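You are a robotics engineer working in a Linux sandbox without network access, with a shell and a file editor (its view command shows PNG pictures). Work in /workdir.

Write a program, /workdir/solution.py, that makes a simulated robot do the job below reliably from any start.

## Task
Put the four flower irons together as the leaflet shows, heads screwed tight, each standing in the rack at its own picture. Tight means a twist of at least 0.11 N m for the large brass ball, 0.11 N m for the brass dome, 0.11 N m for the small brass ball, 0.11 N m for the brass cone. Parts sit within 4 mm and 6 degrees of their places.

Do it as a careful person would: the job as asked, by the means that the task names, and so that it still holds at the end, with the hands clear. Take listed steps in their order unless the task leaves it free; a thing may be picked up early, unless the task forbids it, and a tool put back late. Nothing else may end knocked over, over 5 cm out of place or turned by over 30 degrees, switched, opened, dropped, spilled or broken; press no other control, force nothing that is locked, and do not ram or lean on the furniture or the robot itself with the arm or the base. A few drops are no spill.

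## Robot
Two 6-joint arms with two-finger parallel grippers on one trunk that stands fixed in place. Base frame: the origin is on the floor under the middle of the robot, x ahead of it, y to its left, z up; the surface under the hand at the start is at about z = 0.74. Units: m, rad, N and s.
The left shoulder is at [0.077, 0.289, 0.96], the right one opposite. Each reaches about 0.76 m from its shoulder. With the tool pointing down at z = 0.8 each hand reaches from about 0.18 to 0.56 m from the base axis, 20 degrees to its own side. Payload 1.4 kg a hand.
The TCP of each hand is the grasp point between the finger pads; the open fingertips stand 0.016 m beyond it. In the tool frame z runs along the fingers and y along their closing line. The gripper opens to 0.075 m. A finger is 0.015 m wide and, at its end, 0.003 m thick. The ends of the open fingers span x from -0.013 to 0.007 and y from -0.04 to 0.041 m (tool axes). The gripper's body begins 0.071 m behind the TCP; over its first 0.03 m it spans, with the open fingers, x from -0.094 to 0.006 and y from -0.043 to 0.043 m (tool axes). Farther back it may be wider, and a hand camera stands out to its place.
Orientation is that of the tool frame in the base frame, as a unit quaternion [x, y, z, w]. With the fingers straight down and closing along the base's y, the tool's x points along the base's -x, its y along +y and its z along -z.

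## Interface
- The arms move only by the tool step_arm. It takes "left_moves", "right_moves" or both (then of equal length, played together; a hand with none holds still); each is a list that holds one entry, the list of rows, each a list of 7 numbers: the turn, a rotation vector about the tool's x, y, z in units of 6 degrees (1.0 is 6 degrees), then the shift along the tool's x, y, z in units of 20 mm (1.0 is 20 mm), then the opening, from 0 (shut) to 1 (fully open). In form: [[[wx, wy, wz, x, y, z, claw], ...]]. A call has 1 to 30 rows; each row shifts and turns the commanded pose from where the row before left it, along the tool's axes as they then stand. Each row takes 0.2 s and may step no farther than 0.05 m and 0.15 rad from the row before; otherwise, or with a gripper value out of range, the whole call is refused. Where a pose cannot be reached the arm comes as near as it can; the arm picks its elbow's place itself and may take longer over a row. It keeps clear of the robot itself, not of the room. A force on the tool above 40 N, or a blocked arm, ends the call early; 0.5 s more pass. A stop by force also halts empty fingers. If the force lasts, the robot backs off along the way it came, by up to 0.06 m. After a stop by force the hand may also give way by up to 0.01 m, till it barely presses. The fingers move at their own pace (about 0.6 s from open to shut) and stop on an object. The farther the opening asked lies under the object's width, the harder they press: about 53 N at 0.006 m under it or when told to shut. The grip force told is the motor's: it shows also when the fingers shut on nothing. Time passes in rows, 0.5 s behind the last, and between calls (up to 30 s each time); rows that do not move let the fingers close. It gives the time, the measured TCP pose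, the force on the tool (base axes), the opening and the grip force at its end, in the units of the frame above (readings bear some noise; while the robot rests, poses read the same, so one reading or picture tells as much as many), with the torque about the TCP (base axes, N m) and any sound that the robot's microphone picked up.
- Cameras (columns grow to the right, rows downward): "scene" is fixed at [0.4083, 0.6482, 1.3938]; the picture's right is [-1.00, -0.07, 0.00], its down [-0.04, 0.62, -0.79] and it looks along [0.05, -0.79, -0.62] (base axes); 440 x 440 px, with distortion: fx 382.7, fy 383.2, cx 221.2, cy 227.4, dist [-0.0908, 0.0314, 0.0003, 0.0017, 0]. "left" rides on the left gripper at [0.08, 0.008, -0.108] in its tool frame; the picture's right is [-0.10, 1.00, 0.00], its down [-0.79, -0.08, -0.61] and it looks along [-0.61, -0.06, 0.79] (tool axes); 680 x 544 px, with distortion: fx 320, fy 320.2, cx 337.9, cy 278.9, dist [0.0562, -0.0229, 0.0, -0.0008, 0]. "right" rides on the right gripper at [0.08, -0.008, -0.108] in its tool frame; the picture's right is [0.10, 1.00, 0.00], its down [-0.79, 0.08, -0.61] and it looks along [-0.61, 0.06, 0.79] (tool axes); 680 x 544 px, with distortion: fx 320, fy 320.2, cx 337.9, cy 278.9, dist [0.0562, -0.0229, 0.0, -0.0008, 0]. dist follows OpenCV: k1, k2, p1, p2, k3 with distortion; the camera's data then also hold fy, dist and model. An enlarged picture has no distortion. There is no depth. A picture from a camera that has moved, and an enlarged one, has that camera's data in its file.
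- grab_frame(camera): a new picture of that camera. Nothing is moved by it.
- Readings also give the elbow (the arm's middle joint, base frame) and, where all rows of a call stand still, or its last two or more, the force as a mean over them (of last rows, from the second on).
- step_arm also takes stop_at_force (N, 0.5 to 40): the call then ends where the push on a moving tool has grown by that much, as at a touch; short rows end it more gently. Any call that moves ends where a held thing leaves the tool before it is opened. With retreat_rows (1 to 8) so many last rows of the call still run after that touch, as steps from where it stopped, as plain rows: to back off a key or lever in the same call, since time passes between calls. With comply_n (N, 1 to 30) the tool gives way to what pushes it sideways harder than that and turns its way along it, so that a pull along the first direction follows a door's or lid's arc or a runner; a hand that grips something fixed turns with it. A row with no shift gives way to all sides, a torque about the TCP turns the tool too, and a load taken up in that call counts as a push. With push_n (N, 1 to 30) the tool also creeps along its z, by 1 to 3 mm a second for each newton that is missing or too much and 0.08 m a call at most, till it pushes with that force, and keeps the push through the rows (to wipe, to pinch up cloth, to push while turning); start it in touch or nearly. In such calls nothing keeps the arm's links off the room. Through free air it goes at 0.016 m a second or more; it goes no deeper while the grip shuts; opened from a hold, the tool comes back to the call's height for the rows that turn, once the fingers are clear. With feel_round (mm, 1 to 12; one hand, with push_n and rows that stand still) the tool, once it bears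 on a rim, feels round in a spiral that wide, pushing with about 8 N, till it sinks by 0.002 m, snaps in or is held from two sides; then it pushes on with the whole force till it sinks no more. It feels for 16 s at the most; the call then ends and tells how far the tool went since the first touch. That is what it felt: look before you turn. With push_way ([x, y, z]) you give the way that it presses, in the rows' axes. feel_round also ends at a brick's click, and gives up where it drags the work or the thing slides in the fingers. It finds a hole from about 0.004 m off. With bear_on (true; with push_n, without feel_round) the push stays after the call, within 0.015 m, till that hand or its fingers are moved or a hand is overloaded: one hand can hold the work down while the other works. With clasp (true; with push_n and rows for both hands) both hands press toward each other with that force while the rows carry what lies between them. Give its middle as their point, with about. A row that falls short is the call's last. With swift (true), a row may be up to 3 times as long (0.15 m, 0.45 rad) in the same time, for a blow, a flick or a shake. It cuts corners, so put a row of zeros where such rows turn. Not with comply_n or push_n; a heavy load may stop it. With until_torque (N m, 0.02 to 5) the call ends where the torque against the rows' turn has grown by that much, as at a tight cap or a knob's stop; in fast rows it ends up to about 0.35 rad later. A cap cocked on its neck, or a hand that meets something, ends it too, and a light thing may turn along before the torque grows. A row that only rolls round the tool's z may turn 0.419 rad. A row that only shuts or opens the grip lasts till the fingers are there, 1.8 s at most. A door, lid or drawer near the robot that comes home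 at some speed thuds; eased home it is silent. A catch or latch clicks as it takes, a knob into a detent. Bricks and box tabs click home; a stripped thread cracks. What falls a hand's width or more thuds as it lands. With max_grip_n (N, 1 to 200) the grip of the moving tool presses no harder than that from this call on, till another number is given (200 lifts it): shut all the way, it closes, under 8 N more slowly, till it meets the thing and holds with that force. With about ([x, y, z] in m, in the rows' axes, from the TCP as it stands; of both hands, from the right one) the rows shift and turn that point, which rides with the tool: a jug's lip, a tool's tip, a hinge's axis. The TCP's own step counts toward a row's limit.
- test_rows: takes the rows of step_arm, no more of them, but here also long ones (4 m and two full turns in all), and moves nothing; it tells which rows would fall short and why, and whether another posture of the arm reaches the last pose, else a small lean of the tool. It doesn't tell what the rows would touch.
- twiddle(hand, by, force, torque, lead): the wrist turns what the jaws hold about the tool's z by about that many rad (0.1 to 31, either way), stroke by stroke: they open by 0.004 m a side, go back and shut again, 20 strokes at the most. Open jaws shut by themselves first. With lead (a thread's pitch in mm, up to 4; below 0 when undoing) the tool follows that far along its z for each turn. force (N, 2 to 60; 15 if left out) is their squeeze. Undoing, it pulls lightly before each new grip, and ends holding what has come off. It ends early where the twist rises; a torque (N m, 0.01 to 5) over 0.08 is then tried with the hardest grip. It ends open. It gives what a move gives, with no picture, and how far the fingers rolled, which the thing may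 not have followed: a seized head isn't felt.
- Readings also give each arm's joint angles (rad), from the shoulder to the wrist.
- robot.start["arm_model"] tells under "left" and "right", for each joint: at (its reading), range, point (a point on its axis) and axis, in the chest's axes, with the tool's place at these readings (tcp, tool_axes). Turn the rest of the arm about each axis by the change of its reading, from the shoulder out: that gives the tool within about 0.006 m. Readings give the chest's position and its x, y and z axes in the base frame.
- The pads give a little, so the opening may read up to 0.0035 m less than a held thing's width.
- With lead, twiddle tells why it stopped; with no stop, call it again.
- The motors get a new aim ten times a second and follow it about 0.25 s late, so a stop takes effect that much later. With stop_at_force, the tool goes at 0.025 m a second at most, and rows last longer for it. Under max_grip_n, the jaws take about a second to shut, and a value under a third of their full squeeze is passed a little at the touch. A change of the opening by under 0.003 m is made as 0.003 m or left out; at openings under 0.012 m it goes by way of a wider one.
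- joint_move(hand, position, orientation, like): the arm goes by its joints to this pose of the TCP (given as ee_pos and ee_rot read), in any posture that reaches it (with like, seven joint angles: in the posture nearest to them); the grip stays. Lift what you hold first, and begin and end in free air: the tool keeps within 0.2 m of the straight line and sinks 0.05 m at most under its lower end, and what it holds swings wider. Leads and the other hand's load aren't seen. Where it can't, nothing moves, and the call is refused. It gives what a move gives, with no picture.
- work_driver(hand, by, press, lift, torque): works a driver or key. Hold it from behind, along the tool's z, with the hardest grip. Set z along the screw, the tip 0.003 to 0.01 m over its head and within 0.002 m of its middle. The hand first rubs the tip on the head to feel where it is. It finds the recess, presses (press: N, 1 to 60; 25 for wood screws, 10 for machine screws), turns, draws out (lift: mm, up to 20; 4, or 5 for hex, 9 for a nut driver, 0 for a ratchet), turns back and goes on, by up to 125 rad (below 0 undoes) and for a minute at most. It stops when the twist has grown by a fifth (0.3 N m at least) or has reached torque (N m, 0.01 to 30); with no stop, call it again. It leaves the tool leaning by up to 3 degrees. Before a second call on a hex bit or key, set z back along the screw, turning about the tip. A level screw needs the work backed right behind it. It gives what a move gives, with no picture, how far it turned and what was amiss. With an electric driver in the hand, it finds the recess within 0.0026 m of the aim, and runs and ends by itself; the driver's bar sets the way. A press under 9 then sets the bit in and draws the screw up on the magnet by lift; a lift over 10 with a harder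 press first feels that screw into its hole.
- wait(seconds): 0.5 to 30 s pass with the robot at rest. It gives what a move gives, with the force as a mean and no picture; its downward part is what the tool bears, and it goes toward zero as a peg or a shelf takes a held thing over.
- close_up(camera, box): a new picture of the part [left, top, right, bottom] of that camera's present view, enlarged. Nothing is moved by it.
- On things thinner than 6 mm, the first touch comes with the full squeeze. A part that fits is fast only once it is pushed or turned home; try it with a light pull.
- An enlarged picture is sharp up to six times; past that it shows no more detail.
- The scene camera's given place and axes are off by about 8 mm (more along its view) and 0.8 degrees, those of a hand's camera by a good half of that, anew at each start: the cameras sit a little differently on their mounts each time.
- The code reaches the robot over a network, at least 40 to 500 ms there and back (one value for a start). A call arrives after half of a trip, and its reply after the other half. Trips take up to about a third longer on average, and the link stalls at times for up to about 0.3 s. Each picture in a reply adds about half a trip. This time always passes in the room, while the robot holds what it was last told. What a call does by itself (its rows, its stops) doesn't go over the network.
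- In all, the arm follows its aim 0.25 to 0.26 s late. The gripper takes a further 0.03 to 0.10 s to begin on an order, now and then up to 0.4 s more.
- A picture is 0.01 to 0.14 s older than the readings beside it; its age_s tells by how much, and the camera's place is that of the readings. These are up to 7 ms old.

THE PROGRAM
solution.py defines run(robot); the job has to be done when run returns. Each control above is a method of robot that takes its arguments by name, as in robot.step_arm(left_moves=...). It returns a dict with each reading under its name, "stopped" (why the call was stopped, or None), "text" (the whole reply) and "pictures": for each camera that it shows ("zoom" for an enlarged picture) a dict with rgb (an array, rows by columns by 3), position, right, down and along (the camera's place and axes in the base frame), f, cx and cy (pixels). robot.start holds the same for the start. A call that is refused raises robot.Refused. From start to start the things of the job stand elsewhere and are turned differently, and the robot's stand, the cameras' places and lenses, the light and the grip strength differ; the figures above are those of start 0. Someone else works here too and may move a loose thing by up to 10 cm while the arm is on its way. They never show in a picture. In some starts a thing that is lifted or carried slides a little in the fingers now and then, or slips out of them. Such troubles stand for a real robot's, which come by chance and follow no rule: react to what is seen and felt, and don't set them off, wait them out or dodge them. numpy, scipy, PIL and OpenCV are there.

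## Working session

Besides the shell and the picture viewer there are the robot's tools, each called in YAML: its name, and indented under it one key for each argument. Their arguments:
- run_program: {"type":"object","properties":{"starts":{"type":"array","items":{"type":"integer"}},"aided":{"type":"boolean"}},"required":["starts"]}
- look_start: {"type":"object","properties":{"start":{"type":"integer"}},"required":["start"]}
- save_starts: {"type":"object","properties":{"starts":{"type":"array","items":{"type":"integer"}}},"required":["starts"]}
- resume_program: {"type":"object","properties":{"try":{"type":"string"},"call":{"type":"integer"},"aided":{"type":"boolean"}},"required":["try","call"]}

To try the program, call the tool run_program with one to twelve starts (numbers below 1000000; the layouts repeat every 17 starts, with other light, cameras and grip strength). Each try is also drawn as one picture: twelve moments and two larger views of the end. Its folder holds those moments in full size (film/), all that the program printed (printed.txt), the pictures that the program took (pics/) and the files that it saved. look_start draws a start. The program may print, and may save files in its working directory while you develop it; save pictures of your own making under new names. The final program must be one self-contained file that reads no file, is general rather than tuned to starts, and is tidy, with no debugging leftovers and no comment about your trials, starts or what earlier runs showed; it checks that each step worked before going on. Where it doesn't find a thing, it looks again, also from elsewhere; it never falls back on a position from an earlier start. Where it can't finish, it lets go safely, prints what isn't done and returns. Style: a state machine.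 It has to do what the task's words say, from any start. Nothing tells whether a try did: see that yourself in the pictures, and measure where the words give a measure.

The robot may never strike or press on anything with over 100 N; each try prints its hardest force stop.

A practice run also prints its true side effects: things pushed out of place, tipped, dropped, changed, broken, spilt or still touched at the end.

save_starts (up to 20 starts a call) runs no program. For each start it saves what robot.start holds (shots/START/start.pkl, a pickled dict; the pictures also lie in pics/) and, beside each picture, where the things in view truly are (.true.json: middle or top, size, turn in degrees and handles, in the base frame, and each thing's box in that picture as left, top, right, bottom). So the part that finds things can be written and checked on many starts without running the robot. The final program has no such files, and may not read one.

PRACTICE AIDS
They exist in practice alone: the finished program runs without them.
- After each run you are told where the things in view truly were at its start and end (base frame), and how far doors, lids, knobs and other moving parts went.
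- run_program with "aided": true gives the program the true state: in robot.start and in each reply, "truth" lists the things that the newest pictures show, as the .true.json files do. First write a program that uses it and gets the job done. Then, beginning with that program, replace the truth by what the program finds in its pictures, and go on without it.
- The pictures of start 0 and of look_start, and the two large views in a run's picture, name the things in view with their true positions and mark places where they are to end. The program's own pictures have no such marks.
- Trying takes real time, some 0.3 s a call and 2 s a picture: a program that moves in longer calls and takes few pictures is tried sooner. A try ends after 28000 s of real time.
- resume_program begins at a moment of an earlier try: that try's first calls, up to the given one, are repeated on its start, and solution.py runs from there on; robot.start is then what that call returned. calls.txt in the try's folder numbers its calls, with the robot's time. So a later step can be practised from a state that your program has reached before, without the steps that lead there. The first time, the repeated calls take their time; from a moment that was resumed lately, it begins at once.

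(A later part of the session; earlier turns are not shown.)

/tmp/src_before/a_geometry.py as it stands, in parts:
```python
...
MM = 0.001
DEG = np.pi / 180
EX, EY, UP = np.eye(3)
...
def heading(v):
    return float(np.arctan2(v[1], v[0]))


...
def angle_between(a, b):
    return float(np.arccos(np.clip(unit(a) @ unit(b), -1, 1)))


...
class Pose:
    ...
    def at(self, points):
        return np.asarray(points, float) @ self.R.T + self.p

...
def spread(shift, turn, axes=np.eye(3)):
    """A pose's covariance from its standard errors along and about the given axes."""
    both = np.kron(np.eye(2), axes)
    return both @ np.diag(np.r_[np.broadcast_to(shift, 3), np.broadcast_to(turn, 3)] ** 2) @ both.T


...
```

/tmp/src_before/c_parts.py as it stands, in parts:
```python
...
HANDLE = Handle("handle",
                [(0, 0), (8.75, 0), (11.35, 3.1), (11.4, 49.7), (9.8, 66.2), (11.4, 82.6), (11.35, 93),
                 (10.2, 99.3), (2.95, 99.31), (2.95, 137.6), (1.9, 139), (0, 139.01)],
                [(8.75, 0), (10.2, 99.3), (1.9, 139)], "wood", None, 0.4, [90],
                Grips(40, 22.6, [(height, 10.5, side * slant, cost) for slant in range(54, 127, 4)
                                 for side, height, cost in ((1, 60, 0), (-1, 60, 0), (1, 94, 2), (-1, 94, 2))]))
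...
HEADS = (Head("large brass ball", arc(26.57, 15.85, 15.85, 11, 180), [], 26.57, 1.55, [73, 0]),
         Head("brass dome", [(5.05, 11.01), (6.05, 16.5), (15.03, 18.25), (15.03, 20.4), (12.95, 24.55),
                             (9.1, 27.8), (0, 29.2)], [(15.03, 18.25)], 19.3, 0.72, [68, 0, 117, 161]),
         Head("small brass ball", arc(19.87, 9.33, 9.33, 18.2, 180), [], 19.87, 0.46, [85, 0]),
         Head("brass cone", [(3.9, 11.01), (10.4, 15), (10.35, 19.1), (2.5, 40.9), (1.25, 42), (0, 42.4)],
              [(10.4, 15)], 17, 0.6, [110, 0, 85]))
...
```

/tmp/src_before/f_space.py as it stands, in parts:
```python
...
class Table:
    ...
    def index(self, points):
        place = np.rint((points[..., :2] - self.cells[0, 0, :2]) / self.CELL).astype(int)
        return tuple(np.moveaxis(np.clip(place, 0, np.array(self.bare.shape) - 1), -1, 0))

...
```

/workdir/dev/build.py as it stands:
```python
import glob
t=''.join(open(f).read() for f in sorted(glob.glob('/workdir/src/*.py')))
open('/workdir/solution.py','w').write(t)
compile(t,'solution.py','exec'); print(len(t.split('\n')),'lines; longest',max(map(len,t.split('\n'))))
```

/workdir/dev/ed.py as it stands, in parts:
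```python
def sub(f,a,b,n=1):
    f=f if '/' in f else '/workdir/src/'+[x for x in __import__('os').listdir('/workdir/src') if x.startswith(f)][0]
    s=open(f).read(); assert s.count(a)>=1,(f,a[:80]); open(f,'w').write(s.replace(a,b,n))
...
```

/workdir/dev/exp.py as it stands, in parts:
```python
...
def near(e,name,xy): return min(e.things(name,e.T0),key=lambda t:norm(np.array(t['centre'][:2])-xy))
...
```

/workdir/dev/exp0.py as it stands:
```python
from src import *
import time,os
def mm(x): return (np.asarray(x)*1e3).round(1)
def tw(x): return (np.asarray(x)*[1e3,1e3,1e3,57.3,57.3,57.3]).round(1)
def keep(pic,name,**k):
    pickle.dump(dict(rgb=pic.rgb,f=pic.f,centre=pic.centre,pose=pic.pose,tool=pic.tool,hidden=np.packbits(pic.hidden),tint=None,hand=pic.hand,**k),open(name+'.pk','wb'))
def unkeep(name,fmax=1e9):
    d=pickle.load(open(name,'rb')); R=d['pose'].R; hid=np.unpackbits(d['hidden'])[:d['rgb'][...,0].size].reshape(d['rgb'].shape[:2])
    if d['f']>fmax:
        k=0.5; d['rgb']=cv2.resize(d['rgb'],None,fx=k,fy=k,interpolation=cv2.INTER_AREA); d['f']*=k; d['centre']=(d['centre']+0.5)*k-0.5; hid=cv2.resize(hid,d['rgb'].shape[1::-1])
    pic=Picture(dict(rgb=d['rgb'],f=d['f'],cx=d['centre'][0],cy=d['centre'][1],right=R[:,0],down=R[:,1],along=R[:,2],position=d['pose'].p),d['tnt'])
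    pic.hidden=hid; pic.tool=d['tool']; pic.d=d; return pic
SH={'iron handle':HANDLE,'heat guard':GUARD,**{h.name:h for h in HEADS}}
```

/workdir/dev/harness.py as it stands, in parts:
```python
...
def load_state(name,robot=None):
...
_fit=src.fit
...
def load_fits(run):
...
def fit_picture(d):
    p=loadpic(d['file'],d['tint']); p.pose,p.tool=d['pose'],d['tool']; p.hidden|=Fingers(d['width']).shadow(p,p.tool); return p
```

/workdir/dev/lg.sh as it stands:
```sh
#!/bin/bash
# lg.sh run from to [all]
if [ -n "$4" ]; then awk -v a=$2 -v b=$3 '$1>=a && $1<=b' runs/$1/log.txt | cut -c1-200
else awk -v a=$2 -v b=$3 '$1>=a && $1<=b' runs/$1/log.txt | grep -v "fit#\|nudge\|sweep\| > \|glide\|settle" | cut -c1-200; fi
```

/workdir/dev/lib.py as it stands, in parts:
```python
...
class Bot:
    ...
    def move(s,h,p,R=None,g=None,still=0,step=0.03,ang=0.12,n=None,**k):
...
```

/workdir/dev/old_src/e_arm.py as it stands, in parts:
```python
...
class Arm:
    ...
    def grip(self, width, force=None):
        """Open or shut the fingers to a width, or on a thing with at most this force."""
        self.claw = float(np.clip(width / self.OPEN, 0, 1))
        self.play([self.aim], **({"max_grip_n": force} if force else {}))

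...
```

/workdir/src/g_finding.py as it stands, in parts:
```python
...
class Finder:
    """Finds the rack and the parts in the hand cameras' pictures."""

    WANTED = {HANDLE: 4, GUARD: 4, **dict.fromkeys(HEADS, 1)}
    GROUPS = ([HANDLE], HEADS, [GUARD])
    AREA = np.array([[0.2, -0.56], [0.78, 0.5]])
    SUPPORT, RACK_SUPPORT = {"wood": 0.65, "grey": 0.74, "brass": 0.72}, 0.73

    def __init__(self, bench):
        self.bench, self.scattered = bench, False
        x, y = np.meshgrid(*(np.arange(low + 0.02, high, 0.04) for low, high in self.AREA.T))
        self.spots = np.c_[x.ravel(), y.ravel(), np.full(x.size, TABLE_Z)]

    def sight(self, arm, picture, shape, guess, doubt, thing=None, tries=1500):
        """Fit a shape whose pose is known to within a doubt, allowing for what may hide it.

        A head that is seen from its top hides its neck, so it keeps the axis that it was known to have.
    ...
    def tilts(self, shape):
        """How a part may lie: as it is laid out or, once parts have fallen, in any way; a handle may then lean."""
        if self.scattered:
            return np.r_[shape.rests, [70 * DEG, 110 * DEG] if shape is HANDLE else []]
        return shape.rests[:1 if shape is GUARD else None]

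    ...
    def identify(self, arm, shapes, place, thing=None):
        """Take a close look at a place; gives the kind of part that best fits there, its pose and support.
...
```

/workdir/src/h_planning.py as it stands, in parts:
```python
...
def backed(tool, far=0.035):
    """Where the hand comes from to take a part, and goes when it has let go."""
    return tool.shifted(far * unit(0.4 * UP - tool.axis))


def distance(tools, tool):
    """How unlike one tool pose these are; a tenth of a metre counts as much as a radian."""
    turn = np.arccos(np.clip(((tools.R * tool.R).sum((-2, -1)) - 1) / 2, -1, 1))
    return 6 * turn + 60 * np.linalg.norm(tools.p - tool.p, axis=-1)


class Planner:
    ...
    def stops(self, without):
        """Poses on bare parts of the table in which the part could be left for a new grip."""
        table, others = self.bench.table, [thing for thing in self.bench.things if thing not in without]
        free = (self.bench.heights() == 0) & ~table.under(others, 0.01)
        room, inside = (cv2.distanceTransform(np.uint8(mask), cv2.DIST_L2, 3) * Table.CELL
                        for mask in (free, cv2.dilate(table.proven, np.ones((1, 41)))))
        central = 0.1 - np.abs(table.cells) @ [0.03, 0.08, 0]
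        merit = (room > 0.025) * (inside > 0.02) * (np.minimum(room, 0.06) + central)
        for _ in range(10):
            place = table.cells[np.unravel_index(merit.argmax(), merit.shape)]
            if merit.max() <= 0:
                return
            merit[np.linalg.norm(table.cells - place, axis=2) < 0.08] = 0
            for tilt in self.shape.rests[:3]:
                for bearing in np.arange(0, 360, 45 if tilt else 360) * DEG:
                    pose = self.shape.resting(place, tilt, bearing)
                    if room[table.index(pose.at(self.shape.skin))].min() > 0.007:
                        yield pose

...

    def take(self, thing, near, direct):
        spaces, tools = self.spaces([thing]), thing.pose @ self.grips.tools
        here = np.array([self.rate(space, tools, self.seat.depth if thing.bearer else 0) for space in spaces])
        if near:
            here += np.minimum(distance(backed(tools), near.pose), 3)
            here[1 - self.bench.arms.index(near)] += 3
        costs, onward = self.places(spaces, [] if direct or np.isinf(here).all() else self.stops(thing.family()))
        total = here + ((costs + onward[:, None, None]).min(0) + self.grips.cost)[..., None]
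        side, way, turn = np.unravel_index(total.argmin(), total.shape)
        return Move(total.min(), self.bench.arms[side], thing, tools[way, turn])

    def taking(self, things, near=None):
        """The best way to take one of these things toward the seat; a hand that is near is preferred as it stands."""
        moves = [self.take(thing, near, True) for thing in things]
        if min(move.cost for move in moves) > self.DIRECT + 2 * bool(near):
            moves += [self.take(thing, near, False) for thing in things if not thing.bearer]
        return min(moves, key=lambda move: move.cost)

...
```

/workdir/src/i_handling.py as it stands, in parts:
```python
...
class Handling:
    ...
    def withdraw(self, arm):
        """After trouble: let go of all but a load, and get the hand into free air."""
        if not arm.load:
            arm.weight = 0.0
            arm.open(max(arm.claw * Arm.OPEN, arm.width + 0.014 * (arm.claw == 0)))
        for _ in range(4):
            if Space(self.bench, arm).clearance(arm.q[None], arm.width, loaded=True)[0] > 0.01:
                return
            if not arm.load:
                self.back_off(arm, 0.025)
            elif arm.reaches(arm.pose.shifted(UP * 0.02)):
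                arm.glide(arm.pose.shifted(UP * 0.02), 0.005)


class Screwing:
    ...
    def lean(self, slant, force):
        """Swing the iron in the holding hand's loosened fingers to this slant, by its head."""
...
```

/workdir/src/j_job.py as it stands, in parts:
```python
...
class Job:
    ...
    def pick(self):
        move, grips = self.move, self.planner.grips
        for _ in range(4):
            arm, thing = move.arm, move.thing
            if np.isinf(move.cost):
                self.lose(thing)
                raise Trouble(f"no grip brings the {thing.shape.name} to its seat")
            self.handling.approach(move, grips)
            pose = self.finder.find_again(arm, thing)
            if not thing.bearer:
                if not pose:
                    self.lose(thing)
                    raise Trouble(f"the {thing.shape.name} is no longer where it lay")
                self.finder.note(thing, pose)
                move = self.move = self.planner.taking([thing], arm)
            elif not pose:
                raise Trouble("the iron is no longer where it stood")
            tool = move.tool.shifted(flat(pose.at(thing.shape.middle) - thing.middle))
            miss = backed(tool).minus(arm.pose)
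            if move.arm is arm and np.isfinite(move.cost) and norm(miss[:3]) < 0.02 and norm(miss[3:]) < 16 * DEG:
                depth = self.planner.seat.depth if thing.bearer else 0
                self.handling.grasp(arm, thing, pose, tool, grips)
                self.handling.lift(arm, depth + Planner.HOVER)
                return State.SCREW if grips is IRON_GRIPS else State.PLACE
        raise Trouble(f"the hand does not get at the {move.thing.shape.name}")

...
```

```bash
cd /workdir && grep -n "does not get at" runs/044_start66/log.txt | cut -c1-150; n=$(grep "does not get at" runs/044_start66/log.txt | head -1 | awk '{print $1}'); dev/lg.sh 044_start66 $((n-22)) $((n+1)) a | cut -c1-190; ls runs/044_start66/*.pkl | head -30
```

```text
268: 169  312.3 TROUBLE the hand does not get at the handle [('pick', 153)]
 147  269.3     fit#93 l handle sup 0.95 seen 0.74 [-0.1  0.1 -0.  -0.   0.   0. ]
 147  269.3    in hand foot [91.8  0.5 27.1] slant 80.9 side -0.4
 147  269.3     fit#94 l rack sup 0.55 seen 0.16 [-0.3  1.2 -0.9  0.2  0.2  0.1]
 148  269.3     fit#95 r handle sup 0.93 seen 0.69 [-1.   1.2 -0.6 -0.2 -0.7 -0. ]
 148  269.3     fit#96 r rack sup 0.98 seen 0.35 [-0.8  0.1 -0.2  0.1 -0.   0.2]
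 148  269.3   MEASURE [ 0.5  1.6 -8.8] sd [0.8 1.1 1.1] tilt [-0.3  0.1] true mid-axis [-0.2  1. ] z 848.0 tilt 1 base tilt 0
 149  272.7     nudge l want [  0.   0. -15.   0.   0.   0.] got [ -0.1   0.2 -14.8   0.    0.   -0. ] F [-5.3  4.6  2.4]
 150  274.7     nudge l want [  0.    0.  -11.9   0.    0.    0. ] got [  0.2  -0.1 -11.   -0.1  -0.1  -0. ] F [-5.7  3.6  4.7]
 150  274.7  > release
 153  279.6     glide l want [-24.4  18.1  17.3   0.    0.    0. ] miss [-0.  -1.7  5.7 -0.6 -0.3 -0. ] F [ 2.4 -1.5 -0.7]
 154  279.6     fit#97 l handle sup 0.90 seen 0.71 [2.  0.5 0.5 0.5 0.8 0. ]
 154  279.6     fit#98 l rack sup 0.64 seen 0.36 [-0.1  1.7 -0.2  0.1  0.3  0.1]
 155  279.6     fit#99 r handle sup 0.91 seen 0.74 [ 0.5  1.2 -0.3  0.4 -0.1  0. ]
 155  279.6     fit#100 r rack sup 0.93 seen 0.22 [-0.9  0.1 -0.3  0.3 -0.2  0.2]
 155  279.6   MEASURE [  0.5   0.2 -34.4] sd [0.2 0.3 0.3] tilt [-0.3 -0.3] true mid-axis [0.8 1. ] z 822.0 tilt 0 base tilt 0
 155  279.6 STATE choose | handle for the brass dome | real 232
 156  285.7    sweep l 1 to [292.  359.9 989.6] miss [-2.1  0.   0.4 -0.4 -0.   0.1]
 157  290.5    sweep r 1 to [ 289.9 -357.2  988.9] miss [ 0.3 -2.8  1.1 -0.4  0.  -0.5]
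 157  290.5   plan handle for the small brass ball left cost 9.0 handle mid [454.8  54.1 758.1] tilt 91 head 4 tool [480.   57.6 767.9] tilt 11 az -114 place None
 157  290.5 STATE pick | handle for the small brass ball | real 236
 157  290.5  > approach
 159  295.9    sweep l 1 to [482.5  66.7 803.5] miss [-0.5 -4.7 -1.  -0.4  0.4  0.2]
 159  295.9  > find_again
 160  295.9     fit#101 l handle sup 0.95 seen 0.87 [ 0.4 -2.6 -0.7 -0.   0.8  0.2]
 160  295.9     fit#102 l handle sup 0.95 seen 0.87 [-2.6 -0.1  2.  -0.2  2.  -1.2]
 160  295.9     fit#103 l handle sup 0.83 seen 0.83 [ 9.4 -1.3  3.2 -0.   0.5 -0.8]
 160  295.9  > approach
 162  302.0    sweep l 1 to [442.4  55.2 800.4] miss [ 1.8 -4.3  3.3 -0.5 -0.6  0.2]
 162  302.0  > find_again
 163  302.0     fit#104 l handle sup 0.96 seen 1.00 [-0.4 -0.2  1.1  0.1 -1.2  0.3]
 163  302.0     fit#105 l handle sup 0.95 seen 1.00 [-1.9 -1.4  3.6 -0.1  0.8 -0.9]
 163  302.0     fit#106 l handle sup 0.58 seen 1.00 [ 9.7  0.3  4.1  0.  -0.1 -0.8]
 163  302.0  > approach
 165  306.2    sweep l 1 to [481.9  60.1 804. ] miss [ 0.2 -0.5 -1.2 -0.2  0.3 -0. ]
 165  306.2  > find_again
 166  306.2     fit#107 l handle sup 0.97 seen 0.86 [ 0.2  0.9 -1.1 -0.1  1.  -0.1]
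 166  306.2     fit#108 l handle sup 0.97 seen 0.86 [-2.3  0.4  1.7 -0.2  1.8 -1. ]
 166  306.2     fit#109 l handle sup 0.00 seen 0.00 [0. 0. 0. 0. 0. 0.]
 166  306.2  > approach
 168  312.3    sweep l 1 to [443.6  55.4 799. ] miss [ 0.6 -3.7  4.5 -0.4 -0.9  0.2]
 168  312.3  > find_again
 169  312.3     fit#110 l handle sup 0.94 seen 1.00 [-0.5 -1.   1.2  0.1 -1.   0.1]
 169  312.3     fit#111 l handle sup 0.94 seen 1.00 [-1.7  0.9  3.5 -0.1  0.8 -0.9]
 169  312.3 TROUBLE the hand does not get at the handle [('pick', 153)]
 169  312.3 STATE recover | handle for the small brass ball | real 253
 169  312.3  > withdraw
 170  314.5  > withdraw
runs/044_start66/fits.pkl
runs/044_start66/s0090_choose.pkl
runs/044_start66/s0099_place.pkl
runs/044_start66/s0120_choose.pkl
runs/044_start66/s0131_place.pkl
runs/044_start66/s0155_choose.pkl
runs/044_start66/s0169_recover.pkl
runs/044_start66/s0178_choose.pkl
runs/044_start66/s0188_place.pkl
runs/044_start66/s0195_choose.pkl
runs/044_start66/s0204_place.pkl
runs/044_start66/s0225_choose.pkl
runs/044_start66/s0237_place.pkl
runs/044_start66/s0243_choose.pkl
runs/044_start66/s0253_place.pkl
runs/044_start66/s0275_choose.pkl
runs/044_start66/s0286_place.pkl
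runs/044_start66/s0311_choose.pkl
runs/044_start66/s0321_place.pkl
runs/044_start66/s0342_choose.pkl
runs/044_start66/s0352_place.pkl
runs/044_start66/s0376_choose.pkl
runs/044_start66/s0386_place.pkl
runs/044_start66/s0388_recover.pkl
runs/044_start66/s0413_choose.pkl
runs/044_start66/s0421_place.pkl
runs/044_start66/s0454_choose.pkl
runs/044_start66/s0465_place.pkl
runs/044_start66/s0485_choose.pkl
runs/044_start66/s0497_screw.pkl
```

```bash
cd /workdir && cp -r src dev/src_bak_044 && cat dev/ed.py && grep -n "rests" src/*.py && cat dev/t_plan.py | head -60
```

```text
def sub(f,a,b,n=1):
    f=f if '/' in f else '/workdir/src/'+[x for x in __import__('os').listdir('/workdir/src') if x.startswith(f)][0]
    s=open(f).read(); assert s.count(a)>=1,(f,a[:80]); open(f,'w').write(s.replace(a,b,n))
def between(f,a,b,new):
    f=f if '/' in f else '/workdir/src/'+[x for x in __import__('os').listdir('/workdir/src') if x.startswith(f)][0]
    s=open(f).read(); i=s.index(a); j=s.index(b,i+len(a)) if b else len(s); open(f,'w').write(s[:i]+new+s[j:])
src/b_vision.py:229:        """The part's pose when it rests, so tilted and turned, with its middle over a place."""
src/c_parts.py:18:    """A kind of part: its shape, its weight (N), the tilts at which it rests (degrees) and its grips."""
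src/c_parts.py:20:    def __init__(self, name, profile, rims, material, bore, weight, rests, grips):
src/c_parts.py:22:        self.weight, self.rests, self.grips = weight, np.array(rests) * DEG, grips
src/c_parts.py:41:    def __init__(self, name, top, rims, band, weight, rests):
src/c_parts.py:45:                         (3.28, 0), weight, rests, Grips(30, 2 * max(top)[0], ways))
src/e_arm.py:174:        """Take up a weight from what it rests on, or hand it over."""
src/g_finding.py:200:            return np.r_[shape.rests, [70 * DEG, 110 * DEG] if shape is HANDLE else []]
src/g_finding.py:201:        return shape.rests[:1 if shape is GUARD else None]
src/g_finding.py:216:        lean = 8 * DEG if shape in HEADS or np.abs(shape.rests - tilt).min() > 4 * DEG else 1.5 * DEG
src/h_planning.py:103:            for tilt in self.shape.rests[:3]:
src/i_handling.py:116:        """Let the load down this far, or till it rests on something."""
from harness import *
class Stub: pass
def truth_bench(s,rng):
    r=Stub(); r.start=pickle.load(open(f'/workdir/shots/{s}/start.pkl','rb')); b=Bench(r); T={}
    for f in glob.glob(f'/workdir/shots/{s}/pics/*.true.json'):
        J=json.load(open(f)); J=J if isinstance(J,list) else J.get('things',J)
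        for t in J: T[(t['name'],*t['centre'][:2])]=t
    T=list(T.values()); b.table.bare[:]=True; C=b.table.cells
    for t in T:
        P=Pose(spin(2,t['yaw']*DEG),t['centre'][:2]+[0.74])
        if t['name']=='iron rack': b.rack=Thing(RACK,P); b.things.insert(0,b.rack)
        elif t['name'] in SH:
            sh=SH[t['name']]; tilt=sh.rests[np.abs(sh.rests-t['tilt']*DEG).argmin()]
            Q=sh.resting(P.p,tilt,(t['yaw']+90)*DEG if sh is HANDLE else rng.uniform(-np.pi,np.pi))
            up=t['centre'][2]-Q.at(sh.middle)[2]; b.things.append(Thing(sh,Q.shifted(UP*up*(up>0.003))))
        else: b.table.bare&=~(np.abs(P.local(C)[...,:2])<np.array(t['size'][:2])/2+0.005).all(-1)
    L=b.rack.pose.local(C); b.table.bare&=~((L[...,1]*np.sign(b.rack.pose.R[0,1])>0.08)&(np.abs(L[...,0])<0.2)); b.table.prove(b.things)
    return b
def info(a,tool,thing_pose):
    q,room=a.errors.solve(tool); L=thing_pose.inv()@tool
    return '%s sl%+.0f d%.0f r%.2f'%(a.name[0],np.sign(-L.R[2,0]+1e-9)*angle_between(L.axis,-UP)/DEG,1e3*norm(L.p[:2])/max(np.hypot(*L.axis[:2]),.2),room)
def do(b,things,grips,seat,log):
    for hop in range(4):
        t0=time.time(); pl=Planner(b,things[0].shape,grips,seat,[])
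        m=pl.taking(things)
        if not np.isfinite(m.cost): log.append('%s FAIL'%things[0].shape.name); things[0].put(seat.bearer,seat.pose); return
        a=m.arm; a.q=a.errors.solve(m.tool)[0]; i1=info(a,m.tool,m.thing.pose); m.thing.put(a,m.thing.pose); n=pl.leaving(a,True)
        if m.cost>5.5 or n.place: log.append('%s %.1f [%s]>%s %.0fs'%(m.thing.shape.name.replace('brass ','')[:5],m.cost,i1,'stop' if n.place else 'seat',time.time()-t0))
        if n.place: m.thing.put(None,n.place); things=[m.thing]
        else: m.thing.put(seat.bearer,seat.pose); return
    log.append('LOOP'); m.thing.put(seat.bearer,seat.pose)
if __name__=='__main__':
  for s in map(int,sys.argv[1:]):
    b=truth_bench(s%17,np.random.default_rng(s)); log=[]; loose=lambda sh:[t for t in b.all_of(sh) if not t.bearer]
    far=lambda sh:sorted(range(4),key=lambda k:-norm(Seat.in_rack(b.rack,k).pose.p-np.mean([t.middle for t in loose(sh)],0)))
    for k in far(HANDLE):
        if loose(HANDLE): do(b,loose(HANDLE),HANDLE.grips,Seat.in_rack(b.rack,k),log)
        else: b.things.append(Thing(HANDLE,Pose())); b.things[-1].put(b.rack,Seat.in_rack(b.rack,k).pose)
    H=[Seat.in_rack(b.rack,k).occupant for k in range(4)]
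    for k in far(GUARD):
        if loose(GUARD): do(b,loose(GUARD),GUARD.grips,Seat.on_shaft(H[k],GUARD),log)
    for k in range(4):
        if loose(HEADS[k]): do(b,loose(HEADS[k]),HEADS[k].grips,Seat.on_shaft(H[k],HEADS[k]),log)
        seat=Seat.in_rack(b.rack,k); m=Planner(b,HANDLE,IRON_GRIPS,seat,[]).taking([H[k]])
        if m.cost>4: log.append('IRON %.1f [%s]'%(m.cost,info(m.arm,m.tool,H[k].pose)))
    print(s,' | '.join(log),flush=True)
```

```bash
cd /workdir && python3 - <<'E'
import sys; sys.path.insert(0,'dev')
from ed import *
sub('g','''    SUPPORT, RACK_SUPPORT = {"wood": 0.65, "grey": 0.74, "brass": 0.72}, 0.73
''','''    SUPPORT, RACK_SUPPORT = {"wood": 0.65, "grey": 0.74, "brass": 0.72}, 0.73
    ASKEW = {HANDLE: [70 * DEG, 110 * DEG], HEADS[0]: [130 * DEG, 160 * DEG]}
''')
sub('g','''        """How a part may lie: as it is laid out or, once parts have fallen, in any way; a handle may then lean."""
        if self.scattered:
            return np.r_[shape.rests, [70 * DEG, 110 * DEG] if shape is HANDLE else []]
''','''        """How a part may lie: as it is laid out or, once parts have fallen, in any way and even askew."""
        if self.scattered:
            return np.r_[shape.rests, self.ASKEW.get(shape, [])]
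''')
sub('h','''        """Poses on bare parts of the table in which the part could be left for a new grip."""
''','''        """Poses on bare parts of the table in which the part could be left for a new grip.

        The large ball is never stood on its neck: it would roll far if it toppled.
        """
''')
sub('h','''self.shape.rests[:3]:''','''self.shape.rests[:1 if self.shape is HEADS[0] else 3]:''')
sub('h','''    def take(self, thing, near, direct):''','''    def take(self, thing, near, bias, direct):''')
sub('h','''            here += np.minimum(distance(backed(tools), near.pose), 3)
            here[1 - self.bench.arms.index(near)] += 3
''','''            here += bias * np.minimum(distance(backed(tools), near.pose), 3)
            here[1 - self.bench.arms.index(near)] += bias * 3
''')
sub('h','''    def taking(self, things, near=None):
        """The best way to take one of these things toward the seat; a hand that is near is preferred as it stands."""
        moves = [self.take(thing, near, True) for thing in things]
        if min(move.cost for move in moves) > self.DIRECT + 2 * bool(near):
            moves += [self.take(thing, near, False) for thing in things if not thing.bearer]
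''','''    def taking(self, things, near=None, bias=0):
        """The best way to take one of these things toward the seat, with a bias for a near hand as it stands."""
        moves = [self.take(thing, near, bias, True) for thing in things]
        if min(move.cost for move in moves) > self.DIRECT + 2 * bool(near):
            moves += [self.take(thing, near, bias, False) for thing in things if not thing.bearer]
''')
sub('j','''        for _ in range(4):
            arm, thing = move.arm, move.thing''','''        for bias in (1, 4, 8, 8):
            arm, thing = move.arm, move.thing''')
sub('j','''self.planner.taking([thing], arm)''','''self.planner.taking([thing], arm, bias)''')
E
python3 dev/build.py; cat dev/t_ident.py | head -70; nproc
```

```text
2600 lines; longest 120
from harness import *
import harness, types
from multiprocessing import Pool
def one(run):
    try:
        pk=sorted(glob.glob('/workdir/runs/%s/s*_choose.pkl'%run))[0]
        if int(pk.split('/')[-1][1:5])>260: return []
        ALL.clear(); job,d=load_state(pk); G=gauge(job.bench); F=load_fits(run)
    except Exception as e: return []
    T=[t for t in ALL.values() if SH.get(t['name']) in HEADS]
    groups={}
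    for f in F:
        if f['shape'] in HEADS and f['tries']==2500 and f['file'] and f['support']>0.6: groups.setdefault(f['n'],[]).append(f)
    out=[]; fd=job.finder; fd.scattered=False
    for n,g in sorted(groups.items()):
        b=max(g,key=lambda f:f['support']); mid=b['out'].at(b['shape'].middle)
        t=min(T,key=lambda t:norm((G.at(t['centre'])-mid)[:2]))
        if norm((G.at(t['centre'])-mid)[:2])>0.015: continue
        p=fit_picture(g[0]); rows=[]
        def sight(arm,pic,shape,guess,doubt,thing,tries):
            r=harness._fit(shape,guess,doubt+spread(1.5*MM,0),[pic],b['front'],tries)
            ff=shape.silhouettes.score(pic,r.pose.at([shape.middle]),r.pose.axis[None])[1][0]
            rows.append((shape.name,angle_between(r.pose.axis,UP)/DEG,heading(r.pose.axis)/DEG,r.support,r.size,ff,bool(fd.grounded(shape,r.pose,pic)),r.seen)); return r
        fd.sight=sight; fd.open_pixels=lambda pic,th:pic.hidden==0
        sh,pose,sup=fd.identify(types.SimpleNamespace(zoom=lambda *a:p),HEADS,mid)
        im=overlay(p,[(sh,pose)] if sh else []); cv2.putText(im,'%s %d'%(run,n),(5,530),0,1,(0,255,255),2); cv2.imwrite('/tmp/id/%s_%d.jpg'%(run,n),im)
        out.append((run,n,t['name'],t['tilt'],sh and sh.name,pose and angle_between(pose.axis,UP)/DEG,sup,pose and mm(pose.at(sh.middle)-G.at(t['centre'])),rows))
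    return out
if __name__=='__main__':
    os.makedirs('/tmp/id',exist_ok=True)
    runs=[r.split('/')[-2] for r in sorted(glob.glob('/workdir/runs/0[23]*/fits.pkl'))]
    with Pool(2) as P: R=sum(P.map(one,runs,1),[])
    pickle.dump(R,open('/tmp/ident.pk','wb')); print(len(runs),len(R))
2
```

```bash
cd /workdir && cat dev/r_ident.py; cat > dev/t_askew.py <<'E'
from harness import *
import harness, types
run='044_start72'
job,d=load_state('/workdir/runs/%s/s0459_choose.pkl'%run); F=load_fits(run); fd=job.finder
for n in sorted({f['n'] for f in F if f['shape'] is HEADS[0] and 452<f['n']<470 and f['tries']==2500}):
    g=[f for f in F if f['n']==n]; b=max(g,key=lambda f:f['support']); p=fit_picture(g[0]); rows=[]
    def sight(arm,pic,shape,guess,doubt,thing,tries):
        r=harness._fit(shape,guess,doubt+spread(1.5*MM,0),[pic],b['front'],tries)
        print('   ',shape.name,'%.0f -> %.0f head %.0f sup %.2f'%(angle_between(guess.axis,UP)/DEG,angle_between(r.pose.axis,UP)/DEG,heading(r.pose.axis)/DEG,r.support)); return r
    fd.sight=sight; fd.open_pixels=lambda pic,th:pic.hidden==0
    sh,pose,sup=fd.identify(types.SimpleNamespace(zoom=lambda *a:p),HEADS,b['out'].at(b['shape'].middle))
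    print(n,sh and sh.name,pose and angle_between(pose.axis,UP)/DEG,sup)
E
cd dev && mkdir -p /tmp/w && cd /tmp/w && PYTHONPATH=/workdir/dev python3 /workdir/dev/t_askew.py
```

```text
import pickle,numpy as np
R=pickle.load(open('/tmp/ident.pk','rb')); M=[]
for run,n,name,tilt,got,gt,sup,err,rows in R:
    if got!=name or abs(gt-tilt)>20 or sup<0.72 or np.linalg.norm(err[:2])>6: print('ODD',run,n,name[-9:],tilt,'->',got and got[-9:],gt and round(gt),round(sup,2),err)
    rows=sorted([r for r in rows if r[6]],key=lambda r:-r[4]*(r[3]-r[5]-0.7))
    m=lambda r:r[4]*(r[3]-r[5]-0.7)
    if rows:
        other=[r for r in rows[1:] if r[0]!=rows[0][0] or abs(r[1]-rows[0][1])>30]
        if other and m(rows[0])>0: M.append((round(m(other[0])/m(rows[0]),2),run,n,name[-9:],tilt,*[(r[0][-9:],round(r[1]),round(float(r[3]),2),round(r[4]),round(float(r[5]),2)) for r in (rows[0],other[0])]))
for x in sorted(M,reverse=True)[:10]: print(*x)
print('forfeit of winners',np.percentile([max([r for r in x[8] if r[6]] or [(0,)*7],key=lambda r:r[4]*(r[3]-r[5]-0.7))[5] for x in R],[50,90,95,99,100]))
print('support',np.percentile([x[6] for x in R if x[6]],[0,1,5,10,50]))Traceback (most recent call last):
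  File "/workdir/dev/t_askew.py", line 1, in <module>
    from harness import *
  File "/workdir/dev/harness.py", line 3, in <module>
    import src
  File "/workdir/dev/src.py", line 3, in <module>
    for f in sorted(glob.glob('/workdir/src/*.py')): exec(compile(open(f).read(),f,'exec'),globals())
                                                     ~~~~^^^^^^^^^^^^^^^^^^^^^^^^^^^^^^^^^^^^^^^^^^^^
  File "/workdir/src/a_geometry.py", line 13, in <module>
    import cv2
ModuleNotFoundError: No module named 'cv2'
```

```bash
cd /workdir/dev && echo $PYTHONPATH; python3 t_askew.py; sed -i 's/fd.scattered=False/fd.scattered=len(sys.argv)>1/' t_ident.py; (time python3 t_ident.py s) 2>&1 | tail -5; python3 r_ident.py
```

```text
    large brass ball 130 -> 135 head -7 sup 0.93
    large brass ball 160 -> 147 head 1 sup 0.70
    large brass ball 73 -> 62 head -179 sup 0.61
    large brass ball 0 -> 2 head 32 sup 0.81
    brass dome 117 -> 128 head -11 sup 0.50
455 large brass ball 135.14839535222262 0.9324424647364512
    large brass ball 130 -> 135 head -7 sup 0.99
    large brass ball 73 -> 102 head 14 sup 0.83
458 large brass ball 135.30053509588856 0.9913043478260868
    large brass ball 130 -> 136 head -7 sup 0.94
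    large brass ball 73 -> 78 head -10 sup 0.65
    large brass ball 160 -> 160 head -43 sup 0.67
    brass dome 0 -> 8 head -144 sup 0.80
    brass dome 161 -> 170 head -165 sup 0.58
462 large brass ball 135.583782445826 0.9384537131230929
    large brass ball 73 -> 70 head -7 sup 0.67
    large brass ball 130 -> 135 head -7 sup 0.94
    brass dome 0 -> 7 head -143 sup 0.82
    large brass ball 160 -> 159 head -0 sup 0.70
465 large brass ball 135.46116925262262 0.9373297002724802
26 228

real	1m45.267s
user	3m22.442s
sys	0m1.239s
ODD 033_start23 492 rass ball 73 -> rass dome 57 0.0 [-7.2 -1.3  2.1]
ODD 034_start21 349 rass ball 73 -> rass dome 59 0.0 [-4.5  2.8  1.9]
ODD 034_start23 346 rass ball 73 -> rass ball 74 0.0 [-2.4 -0.4  0.2]
ODD 035_start18 371 rass ball 73 -> rass dome 68 0.0 [-4.3 -5.9  1.3]
ODD 035_start18 377 rass ball 73 -> rass dome 69 0.0 [-2.3 -7.5  1.7]
ODD 035_start18 399 rass ball 73 -> rass dome 68 0.0 [-4.3 -5.8  1.5]
ODD 035_start18 402 rass ball 73 -> rass dome 61 0.0 [-3.7 -6.8  1.2]
ODD 035_start18 408 rass ball 73 -> rass dome 75 0.0 [-2.9 -4.8  1.3]
ODD 035_start18 428 rass ball 73 -> rass dome 67 0.0 [ -8.9 -13.7   5.4]
ODD 035_start18 434 rass ball 73 -> rass dome 66 0.0 [-4.3 -6.6  1.5]
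ODD 035_start18 456 rass ball 73 -> rass dome 74 0.0 [-2.1 -6.3  1.3]
ODD 035_start18 462 rass ball 73 -> rass dome 67 0.0 [-4.4 -5.9  1.4]
ODD 035_start18 482 rass ball 73 -> rass dome 61 0.0 [-3.2 -6.9  1.2]
ODD 035_start18 488 rass ball 73 -> rass dome 68 0.0 [-2.1 -7.5  1.5]
ODD 035_start23 339 rass ball 73 -> rass ball 75 0.0 [-1.7 -1.3  0.4]
ODD 035_start29 1103 rass cone 90 -> rass cone 90 0.0 [0.7 0.2 1. ]
ODD 035_start32 54 rass dome 0 -> rass dome 1 0.0 [ 2.7  0.9 -0. ]
ODD 036_start18 368 rass ball 73 -> rass dome 67 0.0 [-5.1 -6.1  1.5]
ODD 036_start23 360 rass ball 73 -> rass dome 71 0.0 [-6.1 -1.6  0.9]
ODD 036_start26 48 rass ball 72 -> None None 0 None
ODD 036_start26 49 rass dome 0 -> rass dome 0 0.0 [-1.2 -1.  -0. ]
ODD 036_start31 49 rass ball 73 -> rass ball 74 0.0 [-1.2 -1.5  0.9]
ODD 039_start52 53 rass ball 73 -> rass ball 73 0.0 [ 0.6 -3.5  1.3]
ODD 039_start52 447 rass ball 73 -> rass dome 73 0.0 [-2.8 -6.4  1. ]
ODD 039_start53 573 rass ball 72 -> rass ball 72 0.0 [-0.9  1.1 -0.5]
ODD 039_start53 597 rass cone 110 -> rass cone 111 0.94 [-6.4 -1.5  1.5]
ODD 039_start54 63 rass ball 72 -> rass ball 73 0.0 [-0.5  1.2  1.1]
ODD 039_start54 64 rass ball 72 -> rass ball 73 0.0 [-0.5  1.1  1. ]
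0.99 035_start23 339 rass ball 73 ('rass ball', 75, 1.0, 132, 0.0) ('rass dome', 58, 1.0, 131, 0.0)
0.99 033_start23 492 rass ball 73 ('rass dome', 57, 1.0, 129, 0.0) ('rass ball', 72, 1.0, 128, 0.0)
0.98 034_start23 346 rass ball 73 ('rass ball', 74, 1.0, 130, 0.0) ('rass dome', 57, 1.0, 127, 0.0)
0.92 035_start18 482 rass ball 73 ('rass dome', 61, 1.0, 128, 0.0) ('rass ball', 73, 0.99, 121, 0.0)
0.89 034_start21 349 rass ball 73 ('rass dome', 59, 1.0, 137, 0.0) ('rass ball', 75, 1.0, 122, 0.0)
0.84 035_start18 456 rass ball 73 ('rass dome', 74, 0.99, 125, 0.0) ('rass ball', 77, 0.96, 119, 0.0)
0.76 036_start18 49 rass dome 0 ('rass dome', 0, 0.96, 137, 0.0) ('rass dome', 52, 0.92, 123, 0.0)
0.75 035_start18 408 rass ball 73 ('rass dome', 75, 0.99, 126, 0.0) ('rass dome', 120, 0.84, 200, 0.0)
0.74 036_start18 368 rass ball 73 ('rass dome', 67, 0.98, 133, 0.0) ('rass dome', 120, 0.84, 203, 0.0)
0.74 035_start32 64 rass dome 0 ('rass dome', 1, 0.91, 117, 0.0) ('rass dome', 155, 0.81, 173, 0.0)
forfeit of winners [0.         0.         0.03571429 0.28571429 0.35714286]
support [0.78388677 0.82254197 0.8511469  0.8622523  0.95926478]
```

```bash
cd /workdir/dev && (python3 t_plan.py 0 1 2 3 4 5 6 7 8 17 18 21 23 > /tmp/p1.txt &  python3 t_plan.py 9 10 11 12 13 14 15 16 28 30 33 35 38 > /tmp/p2.txt; wait); cat /tmp/p1.txt /tmp/p2.txt | cut -c1-330
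```

```text
0 handl 7.4 [l sl+86 d10 r0.12]>seat 0s | cone 6.7 [l sl+90 d11 r0.13]>seat 0s
1 
2 handl 7.1 [l sl+86 d10 r0.27]>seat 0s | IRON 4.7 [r sl+70 d12 r0.43]
3 large 7.5 [l sl+70 d11 r0.33]>seat 0s
4 dome 15.0 [r sl+160 d9 r0.64]>stop 27s
5 cone 7.1 [r sl-80 d9 r0.97]>seat 0s
6 large 7.6 [r sl-80 d9 r0.30]>seat 0s
7 handl 6.0 [l sl+86 d10 r0.84]>seat 0s | small 7.2 [l sl+90 d9 r0.06]>seat 0s
8 large 5.5 [r sl+60 d9 r0.06]>seat 0s
17 handl 7.4 [l sl+86 d10 r0.12]>seat 0s
18 large 11.0 [r sl-50 d9 r1.03]>stop 11s | small 7.3 [r sl+100 d11 r0.42]>seat 0s
21 dome 14.3 [r sl-130 d9 r1.24]>stop 28s | small 6.3 [l sl+90 d11 r0.72]>seat 0s | cone 7.3 [r sl-80 d9 r0.98]>seat 0s
23 large 6.5 [r sl+90 d9 r0.43]>seat 0s | small 15.3 [r sl-100 d11 r0.74]>stop 17s | cone 7.8 [l sl+90 d9 r0.18]>seat 0s
9 small 15.5 [r sl-100 d11 r0.63]>stop 16s
10 
11 small 15.0 [l sl-70 d11 r0.97]>seat 8s | cone 7.2 [r sl-80 d9 r1.19]>seat 0s
12 handl 10.0 [l sl+94 d10 r0.98]>stop 9s | cone 8.4 [r sl-70 d11 r1.01]>seat 0s
13 handl 6.4 [l sl+86 d10 r0.15]>seat 0s | cone 14.3 [r sl-90 d9 r0.92]>stop 25s | IRON 4.1 [r sl+70 d12 r0.54]
14 cone 15.7 [r sl+110 d11 r0.15]>stop 27s
15 handl 7.9 [l sl+86 d10 r0.14]>seat 1s | handl 10.2 [r sl+98 d10 r0.50]>stop 4s | IRON 4.8 [r sl+70 d12 r0.48] | IRON 5.4 [r sl+65 d12 r0.93]
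16 
28 large 10.6 [r sl-50 d9 r1.20]>stop 12s | small 8.3 [r sl+80 d11 r0.39]>seat 0s | cone 7.2 [r sl-80 d9 r1.22]>seat 0s
30 handl 6.4 [l sl+86 d10 r0.15]>seat 0s | cone 8.1 [l sl+100 d11 r0.41]>seat 0s | IRON 4.1 [r sl+70 d12 r0.54]
33 
35 large 11.0 [r sl-50 d9 r0.99]>stop 12s | small 7.7 [r sl+100 d11 r0.18]>seat 0s
38 large 10.6 [l sl-50 d9 r1.20]>stop 11s | dome 14.1 [r sl-120 d9 r1.01]>stop 26s | cone 14.2 [r sl+120 d9 r0.27]>stop 24s
```

```bash
cd /workdir && python3 dev/build.py && cp solution.py dev/solution_045.py && head -40 solution.py && python3 -m pyflakes solution.py 2>&1 | head
```

```text
2600 lines; longest 120
"""Puts four flower irons together and stands each in the rack at its picture.

The hand cameras are calibrated on the rack and the table is searched for the parts. Handles go into the
rack and guards onto their shafts. Each head is set on its shaft, then one hand lifts the iron out and the
other screws the head tight, and the iron goes back. Job, at the end of the file, is the state machine.
"""

from collections import Counter, defaultdict
from contextlib import suppress
from enum import Enum, auto
from functools import cached_property

import cv2
import numpy as np
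from scipy.sparse.csgraph import dijkstra
from scipy.spatial import cKDTree
from scipy.spatial.transform import Rotation

MM = 0.001
DEG = np.pi / 180
EX, EY, UP = np.eye(3)
TABLE_Z = 0.74
HANDS = ("left", "right")


class Trouble(Exception):
    """A step did not go as it should."""


# ---------------------------------------------------------------- geometry

def unit(v):
    v = np.asarray(v, float)
    return v / np.maximum(np.linalg.norm(v, axis=-1, keepdims=True), 1e-12)


def norm(v):
    return float(np.linalg.norm(v))


python3.13: No module named pyflakes
```

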